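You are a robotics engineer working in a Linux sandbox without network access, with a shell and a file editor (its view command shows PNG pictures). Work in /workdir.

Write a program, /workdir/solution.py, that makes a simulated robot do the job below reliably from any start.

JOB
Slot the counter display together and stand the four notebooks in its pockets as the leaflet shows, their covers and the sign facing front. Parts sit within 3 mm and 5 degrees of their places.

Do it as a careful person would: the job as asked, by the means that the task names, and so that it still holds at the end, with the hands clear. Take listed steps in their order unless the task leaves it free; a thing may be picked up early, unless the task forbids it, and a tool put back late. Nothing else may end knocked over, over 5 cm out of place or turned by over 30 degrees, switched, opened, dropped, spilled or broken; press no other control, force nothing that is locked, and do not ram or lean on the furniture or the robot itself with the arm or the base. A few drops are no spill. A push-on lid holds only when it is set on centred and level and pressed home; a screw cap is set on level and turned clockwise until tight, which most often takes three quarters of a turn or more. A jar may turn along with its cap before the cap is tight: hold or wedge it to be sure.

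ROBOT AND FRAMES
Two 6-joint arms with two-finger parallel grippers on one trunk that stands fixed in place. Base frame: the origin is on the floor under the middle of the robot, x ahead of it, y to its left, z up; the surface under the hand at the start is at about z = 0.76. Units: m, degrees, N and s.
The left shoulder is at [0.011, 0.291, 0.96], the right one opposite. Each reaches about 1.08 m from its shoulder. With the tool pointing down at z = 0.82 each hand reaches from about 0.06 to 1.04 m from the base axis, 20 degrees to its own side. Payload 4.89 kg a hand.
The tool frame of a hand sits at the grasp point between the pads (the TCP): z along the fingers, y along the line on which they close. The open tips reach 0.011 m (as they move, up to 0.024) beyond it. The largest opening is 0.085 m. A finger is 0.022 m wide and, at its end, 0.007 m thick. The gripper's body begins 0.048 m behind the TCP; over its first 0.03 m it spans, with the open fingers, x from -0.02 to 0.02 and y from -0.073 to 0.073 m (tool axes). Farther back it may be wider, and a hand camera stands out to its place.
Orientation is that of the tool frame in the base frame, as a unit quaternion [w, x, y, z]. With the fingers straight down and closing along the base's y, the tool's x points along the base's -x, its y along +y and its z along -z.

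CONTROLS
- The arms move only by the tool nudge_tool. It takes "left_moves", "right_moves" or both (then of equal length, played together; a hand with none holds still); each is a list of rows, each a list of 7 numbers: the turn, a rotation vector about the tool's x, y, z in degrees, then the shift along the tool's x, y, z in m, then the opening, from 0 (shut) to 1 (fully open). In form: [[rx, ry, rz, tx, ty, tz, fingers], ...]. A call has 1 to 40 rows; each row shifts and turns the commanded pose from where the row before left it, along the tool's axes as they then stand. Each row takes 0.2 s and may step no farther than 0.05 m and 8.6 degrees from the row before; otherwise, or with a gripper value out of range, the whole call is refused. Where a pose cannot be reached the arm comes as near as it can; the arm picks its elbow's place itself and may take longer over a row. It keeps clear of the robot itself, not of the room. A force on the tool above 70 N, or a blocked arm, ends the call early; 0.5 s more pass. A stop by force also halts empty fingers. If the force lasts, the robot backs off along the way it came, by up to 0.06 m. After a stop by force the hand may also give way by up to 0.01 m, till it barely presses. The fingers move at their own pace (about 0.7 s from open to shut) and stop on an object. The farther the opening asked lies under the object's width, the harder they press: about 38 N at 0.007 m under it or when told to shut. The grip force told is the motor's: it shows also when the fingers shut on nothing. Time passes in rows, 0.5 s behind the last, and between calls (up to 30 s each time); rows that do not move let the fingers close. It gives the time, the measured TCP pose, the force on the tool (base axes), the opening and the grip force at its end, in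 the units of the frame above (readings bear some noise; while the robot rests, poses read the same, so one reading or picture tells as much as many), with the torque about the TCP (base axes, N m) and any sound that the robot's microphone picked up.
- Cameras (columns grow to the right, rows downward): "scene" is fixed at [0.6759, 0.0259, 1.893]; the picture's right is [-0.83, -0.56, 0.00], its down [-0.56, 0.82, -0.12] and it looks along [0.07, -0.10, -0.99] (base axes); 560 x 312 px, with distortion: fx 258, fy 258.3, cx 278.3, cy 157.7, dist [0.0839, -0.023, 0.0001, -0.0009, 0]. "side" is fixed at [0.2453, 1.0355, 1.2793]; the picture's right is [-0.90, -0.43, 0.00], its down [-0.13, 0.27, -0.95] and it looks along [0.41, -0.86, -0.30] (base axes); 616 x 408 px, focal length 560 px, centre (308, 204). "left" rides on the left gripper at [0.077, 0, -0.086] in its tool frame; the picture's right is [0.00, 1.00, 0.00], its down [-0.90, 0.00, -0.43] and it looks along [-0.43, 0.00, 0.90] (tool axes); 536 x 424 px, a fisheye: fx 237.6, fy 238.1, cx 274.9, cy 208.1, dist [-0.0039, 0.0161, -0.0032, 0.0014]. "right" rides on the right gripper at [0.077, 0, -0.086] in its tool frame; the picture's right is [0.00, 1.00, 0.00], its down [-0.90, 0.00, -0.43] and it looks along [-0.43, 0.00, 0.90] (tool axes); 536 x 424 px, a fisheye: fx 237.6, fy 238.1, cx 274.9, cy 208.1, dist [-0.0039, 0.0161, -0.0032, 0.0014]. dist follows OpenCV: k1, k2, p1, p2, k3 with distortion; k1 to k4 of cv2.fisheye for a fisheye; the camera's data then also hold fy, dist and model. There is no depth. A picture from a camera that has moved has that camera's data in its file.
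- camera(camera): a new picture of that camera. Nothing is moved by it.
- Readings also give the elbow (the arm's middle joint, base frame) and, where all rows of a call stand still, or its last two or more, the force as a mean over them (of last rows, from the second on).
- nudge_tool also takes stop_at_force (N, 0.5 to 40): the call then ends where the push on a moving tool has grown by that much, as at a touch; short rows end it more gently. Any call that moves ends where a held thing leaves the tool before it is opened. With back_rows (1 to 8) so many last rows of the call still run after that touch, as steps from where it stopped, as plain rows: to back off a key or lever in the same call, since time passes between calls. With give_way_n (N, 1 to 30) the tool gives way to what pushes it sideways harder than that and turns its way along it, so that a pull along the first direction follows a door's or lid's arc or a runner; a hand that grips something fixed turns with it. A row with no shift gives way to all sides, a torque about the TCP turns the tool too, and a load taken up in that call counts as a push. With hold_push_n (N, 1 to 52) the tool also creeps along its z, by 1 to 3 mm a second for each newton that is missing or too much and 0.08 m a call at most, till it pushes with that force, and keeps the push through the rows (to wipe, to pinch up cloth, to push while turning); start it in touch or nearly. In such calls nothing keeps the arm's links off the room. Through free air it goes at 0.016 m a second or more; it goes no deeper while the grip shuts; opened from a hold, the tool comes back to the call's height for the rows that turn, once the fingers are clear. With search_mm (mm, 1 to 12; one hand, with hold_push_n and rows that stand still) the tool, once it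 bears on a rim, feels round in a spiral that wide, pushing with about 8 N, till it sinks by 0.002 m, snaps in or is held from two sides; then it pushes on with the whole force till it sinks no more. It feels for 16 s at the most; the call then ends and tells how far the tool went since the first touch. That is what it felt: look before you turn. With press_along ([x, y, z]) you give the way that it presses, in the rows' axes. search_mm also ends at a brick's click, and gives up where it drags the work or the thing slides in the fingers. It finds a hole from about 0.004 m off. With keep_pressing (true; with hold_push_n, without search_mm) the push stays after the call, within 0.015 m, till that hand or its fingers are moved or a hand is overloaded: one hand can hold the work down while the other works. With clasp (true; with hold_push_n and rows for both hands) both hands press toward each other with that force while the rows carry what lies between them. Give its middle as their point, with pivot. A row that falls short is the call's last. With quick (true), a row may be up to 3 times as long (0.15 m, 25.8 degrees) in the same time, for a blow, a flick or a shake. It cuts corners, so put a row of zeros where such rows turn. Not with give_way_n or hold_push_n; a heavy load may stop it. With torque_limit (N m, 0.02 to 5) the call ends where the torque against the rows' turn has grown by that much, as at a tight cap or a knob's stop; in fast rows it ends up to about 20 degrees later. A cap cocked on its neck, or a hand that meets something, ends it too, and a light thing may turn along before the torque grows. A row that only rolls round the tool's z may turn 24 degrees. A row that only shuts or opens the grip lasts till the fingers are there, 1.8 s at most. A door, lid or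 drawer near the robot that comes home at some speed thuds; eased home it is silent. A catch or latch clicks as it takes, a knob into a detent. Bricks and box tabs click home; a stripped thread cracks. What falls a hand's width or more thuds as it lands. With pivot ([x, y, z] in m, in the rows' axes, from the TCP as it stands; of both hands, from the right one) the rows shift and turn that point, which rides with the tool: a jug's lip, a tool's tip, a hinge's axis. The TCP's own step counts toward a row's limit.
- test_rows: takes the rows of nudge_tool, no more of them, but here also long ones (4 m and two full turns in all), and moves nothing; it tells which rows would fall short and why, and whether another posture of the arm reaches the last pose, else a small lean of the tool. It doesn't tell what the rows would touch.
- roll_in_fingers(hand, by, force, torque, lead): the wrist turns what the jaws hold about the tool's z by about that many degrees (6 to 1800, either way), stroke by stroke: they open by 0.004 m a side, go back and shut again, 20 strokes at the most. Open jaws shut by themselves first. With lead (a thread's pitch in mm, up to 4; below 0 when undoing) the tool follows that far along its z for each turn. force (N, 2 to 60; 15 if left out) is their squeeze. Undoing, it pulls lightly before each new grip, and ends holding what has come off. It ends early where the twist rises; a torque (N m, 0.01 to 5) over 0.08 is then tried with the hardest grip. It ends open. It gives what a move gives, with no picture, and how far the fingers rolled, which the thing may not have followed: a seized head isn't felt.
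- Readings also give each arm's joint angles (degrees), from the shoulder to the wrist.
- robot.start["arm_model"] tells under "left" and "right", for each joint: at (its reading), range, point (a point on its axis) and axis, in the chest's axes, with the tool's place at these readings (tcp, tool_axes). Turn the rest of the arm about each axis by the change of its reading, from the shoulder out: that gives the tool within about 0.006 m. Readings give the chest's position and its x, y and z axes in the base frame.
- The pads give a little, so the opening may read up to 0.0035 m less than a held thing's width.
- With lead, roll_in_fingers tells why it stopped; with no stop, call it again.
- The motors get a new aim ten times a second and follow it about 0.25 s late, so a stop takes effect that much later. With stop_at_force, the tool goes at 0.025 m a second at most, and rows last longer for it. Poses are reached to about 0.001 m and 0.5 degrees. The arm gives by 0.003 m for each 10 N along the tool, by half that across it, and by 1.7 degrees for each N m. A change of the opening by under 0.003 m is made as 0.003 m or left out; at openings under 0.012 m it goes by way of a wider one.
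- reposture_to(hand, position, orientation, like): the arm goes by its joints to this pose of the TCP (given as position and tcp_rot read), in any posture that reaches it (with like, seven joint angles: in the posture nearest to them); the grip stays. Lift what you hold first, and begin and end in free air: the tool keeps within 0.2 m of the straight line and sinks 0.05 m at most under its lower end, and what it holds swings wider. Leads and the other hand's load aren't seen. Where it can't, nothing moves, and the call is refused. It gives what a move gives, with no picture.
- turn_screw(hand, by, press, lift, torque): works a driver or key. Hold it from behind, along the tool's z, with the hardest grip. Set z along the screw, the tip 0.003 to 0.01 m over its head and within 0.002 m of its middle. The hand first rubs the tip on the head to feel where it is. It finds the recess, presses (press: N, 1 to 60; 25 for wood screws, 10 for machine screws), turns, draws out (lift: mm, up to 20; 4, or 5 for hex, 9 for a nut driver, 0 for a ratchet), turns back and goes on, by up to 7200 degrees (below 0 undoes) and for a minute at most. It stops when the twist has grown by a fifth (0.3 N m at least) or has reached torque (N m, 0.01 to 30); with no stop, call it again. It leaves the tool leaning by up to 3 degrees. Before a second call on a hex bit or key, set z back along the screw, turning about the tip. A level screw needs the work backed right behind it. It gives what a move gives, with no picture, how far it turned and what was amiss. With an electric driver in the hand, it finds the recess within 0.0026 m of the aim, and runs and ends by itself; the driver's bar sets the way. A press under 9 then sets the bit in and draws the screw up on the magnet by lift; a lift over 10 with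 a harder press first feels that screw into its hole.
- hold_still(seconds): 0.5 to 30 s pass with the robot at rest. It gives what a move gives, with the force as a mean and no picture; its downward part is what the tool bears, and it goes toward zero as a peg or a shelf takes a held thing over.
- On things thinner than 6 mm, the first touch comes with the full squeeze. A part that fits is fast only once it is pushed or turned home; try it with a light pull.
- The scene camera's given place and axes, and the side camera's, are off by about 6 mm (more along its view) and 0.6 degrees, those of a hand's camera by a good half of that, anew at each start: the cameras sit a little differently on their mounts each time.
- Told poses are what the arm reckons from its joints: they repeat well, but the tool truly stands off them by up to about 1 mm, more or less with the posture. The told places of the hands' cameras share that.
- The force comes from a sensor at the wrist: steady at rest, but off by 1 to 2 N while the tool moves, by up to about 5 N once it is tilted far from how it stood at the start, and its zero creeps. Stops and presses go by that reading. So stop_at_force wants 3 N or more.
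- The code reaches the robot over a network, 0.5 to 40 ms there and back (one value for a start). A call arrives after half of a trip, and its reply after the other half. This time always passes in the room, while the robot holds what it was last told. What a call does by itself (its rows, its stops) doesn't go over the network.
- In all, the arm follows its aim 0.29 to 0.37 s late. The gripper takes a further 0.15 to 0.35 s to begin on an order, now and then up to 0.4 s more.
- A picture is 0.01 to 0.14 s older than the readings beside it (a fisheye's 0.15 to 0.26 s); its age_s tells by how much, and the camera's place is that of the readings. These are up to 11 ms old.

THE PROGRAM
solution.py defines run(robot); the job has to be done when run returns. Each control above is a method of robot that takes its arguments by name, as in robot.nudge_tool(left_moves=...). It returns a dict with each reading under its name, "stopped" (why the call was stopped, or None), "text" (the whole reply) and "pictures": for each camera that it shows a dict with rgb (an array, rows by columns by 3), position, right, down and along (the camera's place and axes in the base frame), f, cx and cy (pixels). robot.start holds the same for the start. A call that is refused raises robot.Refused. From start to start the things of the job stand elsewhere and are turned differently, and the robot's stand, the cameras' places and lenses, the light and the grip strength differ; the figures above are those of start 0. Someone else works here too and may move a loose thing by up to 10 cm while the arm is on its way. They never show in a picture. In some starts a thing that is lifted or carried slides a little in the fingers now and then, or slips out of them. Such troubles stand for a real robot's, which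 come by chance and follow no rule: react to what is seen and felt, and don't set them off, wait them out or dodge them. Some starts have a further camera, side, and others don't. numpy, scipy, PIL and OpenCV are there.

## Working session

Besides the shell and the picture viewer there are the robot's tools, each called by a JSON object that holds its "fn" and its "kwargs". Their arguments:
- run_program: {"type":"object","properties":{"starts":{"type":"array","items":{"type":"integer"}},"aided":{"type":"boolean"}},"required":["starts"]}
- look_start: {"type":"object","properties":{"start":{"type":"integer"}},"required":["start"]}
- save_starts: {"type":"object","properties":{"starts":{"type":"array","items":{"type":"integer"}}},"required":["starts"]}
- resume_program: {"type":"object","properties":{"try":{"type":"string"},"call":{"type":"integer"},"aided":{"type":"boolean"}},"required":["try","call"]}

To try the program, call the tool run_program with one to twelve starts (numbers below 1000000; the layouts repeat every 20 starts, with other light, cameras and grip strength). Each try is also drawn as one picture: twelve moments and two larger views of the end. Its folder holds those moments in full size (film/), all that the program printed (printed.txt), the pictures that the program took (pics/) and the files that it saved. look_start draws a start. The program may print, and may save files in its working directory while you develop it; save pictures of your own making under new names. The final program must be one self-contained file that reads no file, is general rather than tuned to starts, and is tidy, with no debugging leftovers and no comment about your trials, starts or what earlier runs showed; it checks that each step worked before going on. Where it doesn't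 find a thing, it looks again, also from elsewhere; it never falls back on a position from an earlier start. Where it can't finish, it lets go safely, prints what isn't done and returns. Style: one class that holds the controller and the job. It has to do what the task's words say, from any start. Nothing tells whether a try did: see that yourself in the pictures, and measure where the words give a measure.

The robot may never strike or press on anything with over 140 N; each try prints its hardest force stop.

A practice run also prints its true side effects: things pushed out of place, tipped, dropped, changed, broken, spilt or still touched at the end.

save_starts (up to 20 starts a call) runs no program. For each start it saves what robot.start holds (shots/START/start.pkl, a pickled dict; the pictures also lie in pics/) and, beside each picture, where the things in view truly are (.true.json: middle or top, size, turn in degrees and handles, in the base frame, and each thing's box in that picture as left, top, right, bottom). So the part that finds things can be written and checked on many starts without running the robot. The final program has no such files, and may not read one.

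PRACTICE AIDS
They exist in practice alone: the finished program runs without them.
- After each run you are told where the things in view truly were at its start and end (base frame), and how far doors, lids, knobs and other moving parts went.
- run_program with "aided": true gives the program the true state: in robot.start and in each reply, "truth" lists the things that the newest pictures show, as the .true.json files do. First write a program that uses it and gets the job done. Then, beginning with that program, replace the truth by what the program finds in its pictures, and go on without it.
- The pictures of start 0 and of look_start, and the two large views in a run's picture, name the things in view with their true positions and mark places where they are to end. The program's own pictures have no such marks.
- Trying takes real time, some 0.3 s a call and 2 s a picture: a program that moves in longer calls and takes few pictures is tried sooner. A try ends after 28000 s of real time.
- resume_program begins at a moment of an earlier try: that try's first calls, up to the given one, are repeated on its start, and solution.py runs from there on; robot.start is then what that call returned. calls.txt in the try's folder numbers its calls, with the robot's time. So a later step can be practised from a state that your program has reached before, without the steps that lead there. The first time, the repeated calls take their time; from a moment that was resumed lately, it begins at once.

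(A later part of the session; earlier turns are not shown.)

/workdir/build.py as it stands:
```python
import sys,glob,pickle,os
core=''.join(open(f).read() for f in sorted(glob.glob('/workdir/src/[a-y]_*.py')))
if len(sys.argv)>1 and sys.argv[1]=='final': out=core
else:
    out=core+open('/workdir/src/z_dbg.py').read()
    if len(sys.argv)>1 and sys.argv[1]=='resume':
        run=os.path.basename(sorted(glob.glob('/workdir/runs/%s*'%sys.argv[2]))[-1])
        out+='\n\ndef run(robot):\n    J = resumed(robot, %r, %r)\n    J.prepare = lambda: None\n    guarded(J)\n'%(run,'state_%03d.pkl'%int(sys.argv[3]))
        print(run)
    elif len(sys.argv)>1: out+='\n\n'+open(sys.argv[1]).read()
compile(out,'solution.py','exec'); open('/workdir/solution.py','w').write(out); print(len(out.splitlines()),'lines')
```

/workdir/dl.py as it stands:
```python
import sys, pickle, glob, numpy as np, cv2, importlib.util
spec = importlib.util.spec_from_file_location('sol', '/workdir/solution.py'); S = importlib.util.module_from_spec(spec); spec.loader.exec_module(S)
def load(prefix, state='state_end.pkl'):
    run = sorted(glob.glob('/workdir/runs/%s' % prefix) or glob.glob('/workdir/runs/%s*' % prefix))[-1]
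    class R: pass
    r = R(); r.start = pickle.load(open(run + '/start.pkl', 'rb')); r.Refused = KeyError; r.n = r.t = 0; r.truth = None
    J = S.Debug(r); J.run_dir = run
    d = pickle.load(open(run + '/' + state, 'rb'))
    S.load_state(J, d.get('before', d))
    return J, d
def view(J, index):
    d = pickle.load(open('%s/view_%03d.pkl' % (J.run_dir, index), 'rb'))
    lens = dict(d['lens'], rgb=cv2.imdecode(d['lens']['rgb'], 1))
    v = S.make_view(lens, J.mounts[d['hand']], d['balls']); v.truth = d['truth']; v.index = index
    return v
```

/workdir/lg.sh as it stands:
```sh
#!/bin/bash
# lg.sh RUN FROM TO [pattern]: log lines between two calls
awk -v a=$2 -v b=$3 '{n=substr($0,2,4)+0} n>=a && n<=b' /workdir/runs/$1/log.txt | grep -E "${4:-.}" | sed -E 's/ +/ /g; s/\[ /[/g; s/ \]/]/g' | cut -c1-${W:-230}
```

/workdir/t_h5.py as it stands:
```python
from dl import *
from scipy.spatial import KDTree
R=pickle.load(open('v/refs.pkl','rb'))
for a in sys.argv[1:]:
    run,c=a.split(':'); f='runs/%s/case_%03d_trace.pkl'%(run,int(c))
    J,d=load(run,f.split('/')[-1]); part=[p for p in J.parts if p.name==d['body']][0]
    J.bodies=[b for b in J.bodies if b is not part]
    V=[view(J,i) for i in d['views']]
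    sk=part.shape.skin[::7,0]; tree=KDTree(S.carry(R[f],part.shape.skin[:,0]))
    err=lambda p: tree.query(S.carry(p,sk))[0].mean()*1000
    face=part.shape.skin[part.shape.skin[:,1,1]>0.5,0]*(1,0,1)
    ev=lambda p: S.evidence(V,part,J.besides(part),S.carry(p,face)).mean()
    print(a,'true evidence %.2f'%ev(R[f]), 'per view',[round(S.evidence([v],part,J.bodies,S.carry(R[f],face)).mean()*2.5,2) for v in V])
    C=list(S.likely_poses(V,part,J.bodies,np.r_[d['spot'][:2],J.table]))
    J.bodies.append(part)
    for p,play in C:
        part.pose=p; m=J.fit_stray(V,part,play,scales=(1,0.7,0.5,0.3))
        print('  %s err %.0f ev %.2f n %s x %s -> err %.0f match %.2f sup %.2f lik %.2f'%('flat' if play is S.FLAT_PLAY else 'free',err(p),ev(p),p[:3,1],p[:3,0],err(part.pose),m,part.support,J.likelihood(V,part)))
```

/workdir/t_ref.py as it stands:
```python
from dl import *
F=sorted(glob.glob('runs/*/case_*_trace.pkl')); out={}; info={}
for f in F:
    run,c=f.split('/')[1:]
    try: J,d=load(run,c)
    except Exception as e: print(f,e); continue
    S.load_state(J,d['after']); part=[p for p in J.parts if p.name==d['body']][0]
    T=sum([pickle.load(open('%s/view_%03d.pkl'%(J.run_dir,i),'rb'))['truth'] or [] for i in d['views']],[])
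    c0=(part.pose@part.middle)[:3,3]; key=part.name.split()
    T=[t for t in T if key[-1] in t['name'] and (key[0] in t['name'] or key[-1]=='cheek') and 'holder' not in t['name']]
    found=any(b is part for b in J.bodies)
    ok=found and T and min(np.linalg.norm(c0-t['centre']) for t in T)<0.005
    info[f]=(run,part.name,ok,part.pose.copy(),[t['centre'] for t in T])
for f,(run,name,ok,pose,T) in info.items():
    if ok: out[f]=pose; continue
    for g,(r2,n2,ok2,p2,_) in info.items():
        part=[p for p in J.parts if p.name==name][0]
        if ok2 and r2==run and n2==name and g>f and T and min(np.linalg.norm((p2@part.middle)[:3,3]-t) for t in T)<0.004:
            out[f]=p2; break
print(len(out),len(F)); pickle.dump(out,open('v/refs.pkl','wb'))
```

```bash
cd /workdir && W=250 ./lg.sh 058_start146 153 235 'sight|hunt|missed|take|send|draw|grip|press|FAIL'; echo; W=250 ./lg.sh 058_start146 537 546;  python3 t_ref.py; python3 build.py; python3 t_h5.py 058_start147:114 058_start143:75 2>&1 | cut -c1-200
```

```text
[153 390s] !!! hunt low panel True lead 3 at [664.84 324.89 797.17] normal [0.99 0.08 0.08] up [-0.08 0. 1.] sup 0.65 vs truth [0.84 0.89 2.17] yaw -0.2 tilt 0 case 27
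[153 390s] take left faces F [-1.1 -0.3 -0.2] [0.2 1. -0.2]
[157 416s] sight True low panel [-2.23 1.52 2.16] [2.1 1.42 0.34] match 0.74 sup 0.69 vs truth [2. 3.25 4.42] yaw 0.3 tilt 0 case 28
[160 422s] send left 3 {} err [-0.16 -0.74 0.13] [0.85 0.11 -0.07] F [-2.4 -0.9 0.5] gap 4.9 []
[160 422s] grip left x 20 z 0 lean 0 flip 0 gap 4.9 force 28.9 final True
[164 430s] draw_out False dF [0.2 0.7 -0.8]
[165 435s] send left 21 {} err [2.8 0.3 1.2] [0.11 -0.69 0.11] F [-0.1 -0.2 -1.4] gap 11.9 []
[173 458s] press [0. 0. -9.] [-9.03 -8.17] right -8.2 d [-0.05 0.16] F [0.5 0.4 -0.6] left -9.0 d [0.64 0.24] F [-1.4 -0.2 -0.7] 
[175 462s] !!! FAIL RuntimeError('the low panel does not sit right')
[189 501s] !!! hunt low panel False lead 213 at [717.27 19.79 807.66] normal [1. -0. -0.] up [0. -0. 1.] sup 0.29 vs truth [51.27 -304.21 12.66] yaw -5.2 tilt 0 case 31
[201 552s] !!! hunt low panel True lead 101 at [665.62 327.88 799.49] normal [0.99 0.06 0.1] up [-0.1 0.09 0.99] sup 0.54 vs truth [-0.38 3.88 4.49] yaw -2.0 tilt 0 case 34
[201 552s] take left faces F [-1.7 -1.6 0.1] [0.6 0.3 0.4]
[204 580s] sight True low panel [-9.82 1.81 0.96] [-0.64 2.88 1.84] match 0.80 sup 0.88 vs truth [0.82 13.84 4.67] yaw 0.1 tilt 0 case 35
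[207 586s] grip left x 20 z 0 lean 0 flip 0 gap 4.3 force 28.3 final True
[209 589s] send left 25 {'stop_at_force': 8} err [3.03 -4.75 62.04] [-0.14 0.24 -0.06] F [-0.9 -0.4 -1.] gap 0.0 stopped in row 8 (left hand): the held thing left the tool; the commanded pose is now the measured one []
[209 589s] !!! FAIL RuntimeError('the low panel left the fingers')
[222 630s] !!! hunt low panel True lead 15 at [669.37 323.56 796.91] normal [0.99 0.09 0.06] up [-0.06 0. 1.] sup 0.68 vs truth [0.37 -0.44 1.91] yaw -0.0 tilt 0 case 37
[222 630s] take left faces F [-1.1 -0.9 0.8] [0.7 -0.1 0.]
[225 661s] sight True low panel [-0.99 2. -0.48] [0.57 0.6 0.33] match 0.79 sup 0.75 vs truth [2.3 0.72 1.53] yaw 0.4 tilt 0 case 38
[228 666s] grip left x 20 z 0 lean 0 flip 0 gap 4.1 force 27.7 final True
[230 674s] draw_out True dF [-0.5 0.3 -1.5]

[537 1548s] locate base True agree [0.69 0.68] sup [0.68 0.52 0.82 0.69 0.71 0.54 0.64 0.83 0.51 0.78] moved [0.68 -0.76 0.8] [-0.04 0.14 0.29] vs truth [-1.08 -1.21 0.56] yaw -0.1 tilt 0 case 86
[537 1548s] locate notebook rack True agree [0.89 0.63] sup [0.57] moved [-0.24 -0.52 0.39] [-0.06 -0.04 0.02] vs truth [-1.01 -0.01 1.29] yaw -0.2 tilt 0 case 87
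[537 1548s] locate cheek rack True agree [0.91 0.67] sup [0.6] moved [0.16 0.05 -0.12] [0.02 -0.03 0.36] vs truth [1.96 0.03 0.01] yaw -0.2 tilt 0 case 88
[537 1548s] !!! hunt orange notebook True lead 3 at [884.14 -172.89 802.76] normal [-0.76 0.09 0.64] up [0.12 0.99 -0.] sup 0.80 vs truth [3.14 -0.89 4.76] yaw -0.4 tilt 90 case 89
[538 1572s] take right faces F [0. 0.2 -1.] [0.5 1.4 0.2]
[541 1599s] sight True orange notebook [-1.65 -1.21 -1.12] [0.01 -0.73 1.51] match 0.60 sup 0.74 vs truth [4.98 -2.23 5.26] yaw -1.6 tilt 90 case 90
[543 1603s] send right 11 {'stop_at_force': 6} err [0.62 -0.7 -4.05] [-0.04 -0.55 -0.31] F [2.1 -0.2 -2.7] gap 20.5 stopped in row 11 (right hand): the force on the tool changed by as much as was asked; the commanded pose now []
[544 1605s] missed gap 20.5
[544 1605s] !!! FAIL RuntimeError('the fingers missed the orange notebook')
[544 1605s] === MOVE orange notebook to base None x 0 z -146 lean 180 flip 0 cost inf
[545 1610s] send right 13 {'stop_at_force': 8} err [-5.57 2.9 3.68] [-0.63 -0.04 -0.14] F [2. 0. -3.] gap 20.5 []
runs/021_start14/case_012_trace.pkl module 'sol' has no attribute 'Debug'
runs/021_start14/case_015_trace.pkl module 'sol' has no attribute 'Debug'
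runs/021_start14/case_018_trace.pkl module 'sol' has no attribute 'Debug'
runs/021_start14/case_021_trace.pkl module 'sol' has no attribute 'Debug'
runs/021_start14/case_024_trace.pkl module 'sol' has no attribute 'Debug'
runs/021_start9/case_012_trace.pkl module 'sol' has no attribute 'Debug'
runs/021_start9/case_015_trace.pkl module 'sol' has no attribute 'Debug'
runs/021_start9/case_018_trace.pkl module 'sol' has no attribute 'Debug'
runs/021_start9/case_021_trace.pkl module 'sol' has no attribute 'Debug'
runs/021_start9/case_024_trace.pkl module 'sol' has no attribute 'Debug'
runs/022_start9/case_015_trace.pkl module 'sol' has no attribute 'Debug'
runs/022_start9/case_028_trace.pkl module 'sol' has no attribute 'Debug'
runs/022_start9/case_033_trace.pkl module 'sol' has no attribute 'Debug'
runs/022_start9/case_039_trace.pkl module 'sol' has no attribute 'Debug'
runs/022_start9/case_043_trace.pkl module 'sol' has no attribute 'Debug'
runs/023_start9/case_016_trace.pkl module 'sol' has no attribute 'Debug'
runs/023_start9/case_020_trace.pkl module 'sol' has no attribute 'Debug'
runs/023_start9/case_024_trace.pkl module 'sol' has no attribute 'Debug'
runs/023_start9/case_029_trace.pkl module 'sol' has no attribute 'Debug'
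runs/023_start9/case_040_trace.pkl module 'sol' has no attribute 'Debug'
runs/023_start9/case_042_trace.pkl module 'sol' has no attribute 'Debug'
runs/023_start9/case_044_trace.pkl module 'sol' has no attribute 'Debug'
runs/023_start9/case_048_trace.pkl module 'sol' has no attribute 'Debug'
runs/023_start9/case_051_trace.pkl module 'sol' has no attribute 'Debug'
runs/023_start9/case_054_trace.pkl module 'sol' has no attribute 'Debug'
runs/024_start11/case_030_trace.pkl module 'sol' has no attribute 'Debug'
runs/024_start11/case_033_trace.pkl module 'sol' has no attribute 'Debug'
runs/024_start11/case_036_trace.pkl module 'sol' has no attribute 'Debug'
runs/024_start11/case_039_trace.pkl module 'sol' has no attribute 'Debug'
runs/024_start11/case_042_trace.pkl module 'sol' has no attribute 'Debug'
runs/024_start11/case_045_trace.pkl module 'sol' has no attribute 'Debug'
runs/024_start11/case_048_trace.pkl module 'sol' has no attribute 'Debug'
runs/024_start11/case_051_trace.pkl module 'sol' has no attribute 'Debug'
runs/024_start11/case_054_trace.pkl module 'sol' has no attribute 'Debug'
runs/024_start11/case_057_trace.pkl module 'sol' has no attribute 'Debug'
runs/024_start11/case_060_trace.pkl module 'sol' has no attribute 'Debug'
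runs/024_start11/case_063_trace.pkl module 'sol' has no attribute 'Debug'
runs/024_start11/case_066_trace.pkl module 'sol' has no attribute 'Debug'
runs/024_start11/case_069_trace.pkl module 'sol' has no attribute 'Debug'
runs/024_start11/case_072_trace.pkl module 'sol' has no attribute 'Debug'
runs/024_start11/case_075_trace.pkl module 'sol' has no attribute 'Debug'
runs/024_start13/case_066_trace.pkl module 'sol' has no attribute 'Debug'
runs/024_start13/case_070_trace.pkl module 'sol' has no attribute 'Debug'
runs/024_start13/case_074_trace.pkl module 'sol' has no attribute 'Debug'
runs/024_start13/case_078_trace.pkl module 'sol' has no attribute 'Debug'
runs/024_start13/case_082_trace.pkl module 'sol' has no attribute 'Debug'
runs/024_start19/case_022_trace.pkl module 'sol' has no attribute 'Debug'
runs/024_start3/case_040_trace.pkl module 'sol' has no attribute 'Debug'
runs/024_start3/case_044_trace.pkl module 'sol' has no attribute 'Debug'
runs/024_start3/case_048_trace.pkl module 'sol' has no attribute 'Debug'
runs/024_start3/case_052_trace.pkl module 'sol' has no attribute 'Debug'
runs/024_start3/case_057_trace.pkl module 'sol' has no attribute 'Debug'
runs/027_start9/case_016_trace.pkl module 'sol' has no attribute 'Debug'
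runs/027_start9/case_021_trace.pkl module 'sol' has no attribute 'Debug'
runs/027_start9/case_033_trace.pkl module 'sol' has no attribute 'Debug'
runs/027_start9/case_043_trace.pkl module 'sol' has no attribute 'Debug'
runs/027_start9/case_055_trace.pkl module 'sol' has no attribute 'Debug'
runs/027_start9/case_056_trace.pkl module 'sol' has no attribute 'Debug'
runs/027_start9/case_057_trace.pkl module 'sol' has no attribute 'Debug'
runs/028_start37/case_055_trace.pkl module 'sol' has no attribute 'Debug'
runs/028_start37/case_059_trace.pkl module 'sol' has no attribute 'Debug'
runs/030_start40/case_024_trace.pkl module 'sol' has no attribute 'Debug'
runs/030_start40/case_032_trace.pkl module 'sol' has no attribute 'Debug'
runs/030_start40/case_055_trace.pkl module 'sol' has no attribute 'Debug'
runs/030_start40/case_058_trace.pkl module 'sol' has no attribute 'Debug'
runs/030_start40/case_061_trace.pkl module 'sol' has no attribute 'Debug'
runs/030_start40/case_064_trace.pkl module 'sol' has no attribute 'Debug'
runs/030_start40/case_068_trace.pkl module 'sol' has no attribute 'Debug'
runs/030_start40/case_071_trace.pkl module 'sol' has no attribute 'Debug'
runs/030_start40/case_074_trace.pkl module 'sol' has no attribute 'Debug'
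runs/030_start40/case_077_trace.pkl module 'sol' has no attribute 'Debug'
runs/030_start40/case_081_trace.pkl module 'sol' has no attribute 'Debug'
runs/030_start40/case_105_trace.pkl module 'sol' has no attribute 'Debug'
runs/030_start40/case_108_trace.pkl module 'sol' has no attribute 'Debug'
runs/030_start40/case_112_trace.pkl module 'sol' has no attribute 'Debug'
runs/030_start40/case_121_trace.pkl module 'sol' has no attribute 'Debug'
runs/030_start41/case_021_trace.pkl module 'sol' has no attribute 'Debug'
runs/030_start41/case_036_trace.pkl module 'sol' has no attribute 'Debug'
runs/030_start41/case_040_trace.pkl module 'sol' has no attribute 'Debug'
runs/030_start41/case_043_trace.pkl module 'sol' has no attribute 'Debug'
runs/030_start41/case_044_trace.pkl module 'sol' has no attribute 'Debug'
runs/030_start41/case_054_trace.pkl module 'sol' has no attribute 'Debug'
runs/030_start41/case_059_trace.pkl module 'sol' has no attribute 'Debug'
runs/030_start41/case_064_trace.pkl module 'sol' has no attribute 'Debug'
runs/030_start42/case_021_trace.pkl module 'sol' has no attribute 'Debug'
runs/030_start42/case_024_trace.pkl module 'sol' has no attribute 'Debug'
runs/030_start42/case_027_trace.pkl module 'sol' has no attribute 'Debug'
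runs/030_start42/case_030_trace.pkl module 'sol' has no attribute 'Debug'
runs/030_start42/case_036_trace.pkl module 'sol' has no attribute 'Debug'
runs/030_start42/case_047_trace.pkl module 'sol' has no attribute 'Debug'
runs/030_start42/case_058_trace.pkl module 'sol' has no attribute 'Debug'
runs/030_start42/case_077_trace.pkl module 'sol' has no attribute 'Debug'
runs/030_start42/case_086_trace.pkl module 'sol' has no attribute 'Debug'
runs/030_start42/case_095_trace.pkl module 'sol' has no attribute 'Debug'
runs/030_start42/case_104_trace.pkl module 'sol' has no attribute 'Debug'
runs/030_start42/case_119_trace.pkl module 'sol' has no attribute 'Debug'
runs/030_start42/case_120_trace.pkl module 'sol' has no attribute 'Debug'
runs/030_start42/case_140_trace.pkl module 'sol' has no attribute 'Debug'
runs/030_start42/case_144_trace.pkl module 'sol' has no attribute 'Debug'
runs/030_start42/case_148_trace.pkl module 'sol' has no attribute 'Debug'
runs/030_start42/case_152_trace.pkl module 'sol' has no attribute 'Debug'
runs/030_start42/case_155_trace.pkl module 'sol' has no attribute 'Debug'
runs/030_start43/case_020_trace.pkl module 'sol' has no attribute 'Debug'
runs/030_start43/case_036_trace.pkl module 'sol' has no attribute 'Debug'
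runs/030_start43/case_039_trace.pkl module 'sol' has no attribute 'Debug'
runs/030_start43/case_056_trace.pkl module 'sol' has no attribute 'Debug'
runs/043_start105/case_077_trace.pkl module 'sol' has no attribute 'Debug'
runs/043_start105/case_087_trace.pkl module 'sol' has no attribute 'Debug'
runs/043_start107/case_031_trace.pkl module 'sol' has no attribute 'Debug'
runs/046_start114/case_080_trace.pkl module 'sol' has no attribute 'Debug'
runs/046_start114/case_083_trace.pkl module 'sol' has no attribute 'Debug'
runs/046_start114/case_092_trace.pkl module 'sol' has no attribute 'Debug'
runs/046_start114/case_096_trace.pkl module 'sol' has no attribute 'Debug'
runs/046_start114/case_099_trace.pkl module 'sol' has no attribute 'Debug'
runs/046_start117/case_029_trace.pkl module 'sol' has no attribute 'Debug'
runs/046_start117/case_034_trace.pkl module 'sol' has no attribute 'Debug'
runs/046_start117/case_068_trace.pkl module 'sol' has no attribute 'Debug'
runs/046_start117/case_070_trace.pkl module 'sol' has no attribute 'Debug'
runs/046_start117/case_072_trace.pkl module 'sol' has no attribute 'Debug'
runs/046_start117/case_074_trace.pkl module 'sol' has no attribute 'Debug'
runs/046_start117/case_076_trace.pkl module 'sol' has no attribute 'Debug'
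runs/046_start117/case_078_trace.pkl module 'sol' has no attribute 'Debug'
runs/046_start117/case_080_trace.pkl module 'sol' has no attribute 'Debug'
runs/046_start118/case_033_trace.pkl module 'sol' has no attribute 'Debug'
runs/046_start124/case_022_trace.pkl module 'sol' has no attribute 'Debug'
runs/051_start117/case_004_trace.pkl module 'sol' has no attribute 'Debug'
runs/051_start117/case_009_trace.pkl module 'sol' has no attribute 'Debug'
runs/051_start117/case_014_trace.pkl module 'sol' has no attribute 'Debug'
runs/054_start117/case_004_trace.pkl module 'sol' has no attribute 'Debug'
runs/055_start117/case_004_trace.pkl module 'sol' has no attribute 'Debug'
runs/057_start140/case_027_trace.pkl module 'sol' has no attribute 'Debug'
runs/057_start140/case_030_trace.pkl module 'sol' has no attribute 'Debug'
runs/057_start140/case_033_trace.pkl module 'sol' has no attribute 'Debug'
runs/057_start140/case_036_trace.pkl module 'sol' has no attribute 'Debug'
runs/057_start141/case_075_trace.pkl module 'sol' has no attribute 'Debug'
runs/058_start142/case_017_trace.pkl module 'sol' has no attribute 'Debug'
runs/058_start142/case_074_trace.pkl module 'sol' has no attribute 'Debug'
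runs/058_start142/case_077_trace.pkl module 'sol' has no attribute 'Debug'
runs/058_start143/case_050_trace.pkl module 'sol' has no attribute 'Debug'
runs/058_start143/case_054_trace.pkl module 'sol' has no attribute 'Debug'
runs/058_start143/case_064_trace.pkl module 'sol' has no attribute 'Debug'
runs/058_start143/case_075_trace.pkl module 'sol' has no attribute 'Debug'
runs/058_start143/case_078_trace.pkl module 'sol' has no attribute 'Debug'
runs/058_start143/case_082_trace.pkl module 'sol' has no attribute 'Debug'
runs/058_start143/case_098_trace.pkl module 'sol' has no attribute 'Debug'
runs/058_start144/case_020_trace.pkl module 'sol' has no attribute 'Debug'
runs/058_start144/case_031_trace.pkl module 'sol' has no attribute 'Debug'
runs/058_start144/case_045_trace.pkl module 'sol' has no attribute 'Debug'
runs/058_start144/case_072_trace.pkl module 'sol' has no attribute 'Debug'
runs/058_start145/case_028_trace.pkl module 'sol' has no attribute 'Debug'
runs/058_start146/case_027_trace.pkl module 'sol' has no attribute 'Debug'
runs/058_start146/case_031_trace.pkl module 'sol' has no attribute 'Debug'
runs/058_start146/case_034_trace.pkl module 'sol' has no attribute 'Debug'
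runs/058_start146/case_037_trace.pkl module 'sol' has no attribute 'Debug'
runs/058_start146/case_044_trace.pkl module 'sol' has no attribute 'Debug'
runs/058_start146/case_063_trace.pkl module 'sol' has no attribute 'Debug'
runs/058_start146/case_085_trace.pkl module 'sol' has no attribute 'Debug'
runs/058_start146/case_089_trace.pkl module 'sol' has no attribute 'Debug'
runs/058_start146/case_094_trace.pkl module 'sol' has no attribute 'Debug'
runs/058_start147/case_021_trace.pkl module 'sol' has no attribute 'Debug'
runs/058_start147/case_032_trace.pkl module 'sol' has no attribute 'Debug'
runs/058_start147/case_036_trace.pkl module 'sol' has no attribute 'Debug'
runs/058_start147/case_047_trace.pkl module 'sol' has no attribute 'Debug'
runs/058_start147/case_049_trace.pkl module 'sol' has no attribute 'Debug'
runs/058_start147/case_058_trace.pkl module 'sol' has no attribute 'Debug'
runs/058_start147/case_063_trace.pkl module 'sol' has no attribute 'Debug'
runs/058_start147/case_086_trace.pkl module 'sol' has no attribute 'Debug'
runs/058_start147/case_100_trace.pkl module 'sol' has no attribute 'Debug'
runs/058_start147/case_104_trace.pkl module 'sol' has no attribute 'Debug'
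runs/058_start147/case_109_trace.pkl module 'sol' has no attribute 'Debug'
runs/058_start147/case_114_trace.pkl module 'sol' has no attribute 'Debug'
runs/058_start147/case_119_trace.pkl module 'sol' has no attribute 'Debug'
runs/058_start147/case_123_trace.pkl module 'sol' has no attribute 'Debug'
runs/058_start147/case_128_trace.pkl module 'sol' has no attribute 'Debug'
runs/058_start147/case_133_trace.pkl module 'sol' has no attribute 'Debug'
runs/058_start147/case_140_trace.pkl module 'sol' has no attribute 'Debug'
runs/058_start147/case_143_trace.pkl module 'sol' has no attribute 'Debug'
0 177
2713 lines
Traceback (most recent call last):
  File "/workdir/t_h5.py", line 9, in <module>
    sk=part.shape.skin[::7,0]; tree=KDTree(S.carry(R[f],part.shape.skin[:,0]))
                                                   ~^^^
KeyError: 'runs/058_start147/case_114_trace.pkl'
```

```bash
cd /workdir && ls && wc -l src/*.py && ls runs | tail -12
```

```text
bench.py
build.py
cal0.py
devlib.py
dl.py
e1.py
e2.py
e3.py
e4.py
e5.py
e6.py
e7.py
ed.py
faces.png
fit0.py
kin0.py
lg.sh
lib0.py
mount9.pkl
pics
recheck.py
rect0.py
replay.py
runs
shots
show.py
solution.py
src
src_013
src_015
src_017
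src_020
src_026
src_028
src_031
src_036
src_043
src_046
src_056
src_057
src_059
start0
t_c3.py
t_cal.py
t_cand.py
t_cand2.py
t_col.py
t_col2.py
t_cream.py
t_dbg1.py
t_faces.py
t_find.py
t_h2.py
t_h3.py
t_h4.py
t_h5.py
t_hall.py
t_hall2.py
t_hold.py
t_hunt.py
t_hunt2.py
t_ik.py
t_leaf.py
t_leaf2.py
t_mc.py
t_mem.py
t_mend.py
t_nb.py
t_nbs.py
t_np.py
t_p2.py
t_p3.py
t_p4.py
t_plan.py
t_pr.py
t_press.py
t_ref.py
t_resc.py
t_seat.py
t_show.py
t_show2.py
t_sight.py
t_slide.py
t_stats.py
t_tipmap.py
t_tipwhy.py
t_top.py
t_tp.py
t_tr.py
t_warm.py
t_way.py
t_zoom.py
track.py
v
vis0.py
x1.py
x2.py
x20.py
x21.py
x22.py
x23.py
x24.py
x25.py
x26.py
x27.py
x27a.py
x3.py
x30.py
x31.py
x4.py
x40.py
x41.py
x42.py
x43.py
x44.py
x50.py
zoom.py
   293 src/a_geo.py
   262 src/b_robot.py
   425 src/c_vis.py
   600 src/d_ctl.py
   814 src/e_job.py
   319 src/z_dbg.py
  2713 total
056_start137
057_start138
057_start139
057_start140
057_start141
058_start142
058_start143
058_start144
058_start145
058_start146
058_start147
059_start200
```

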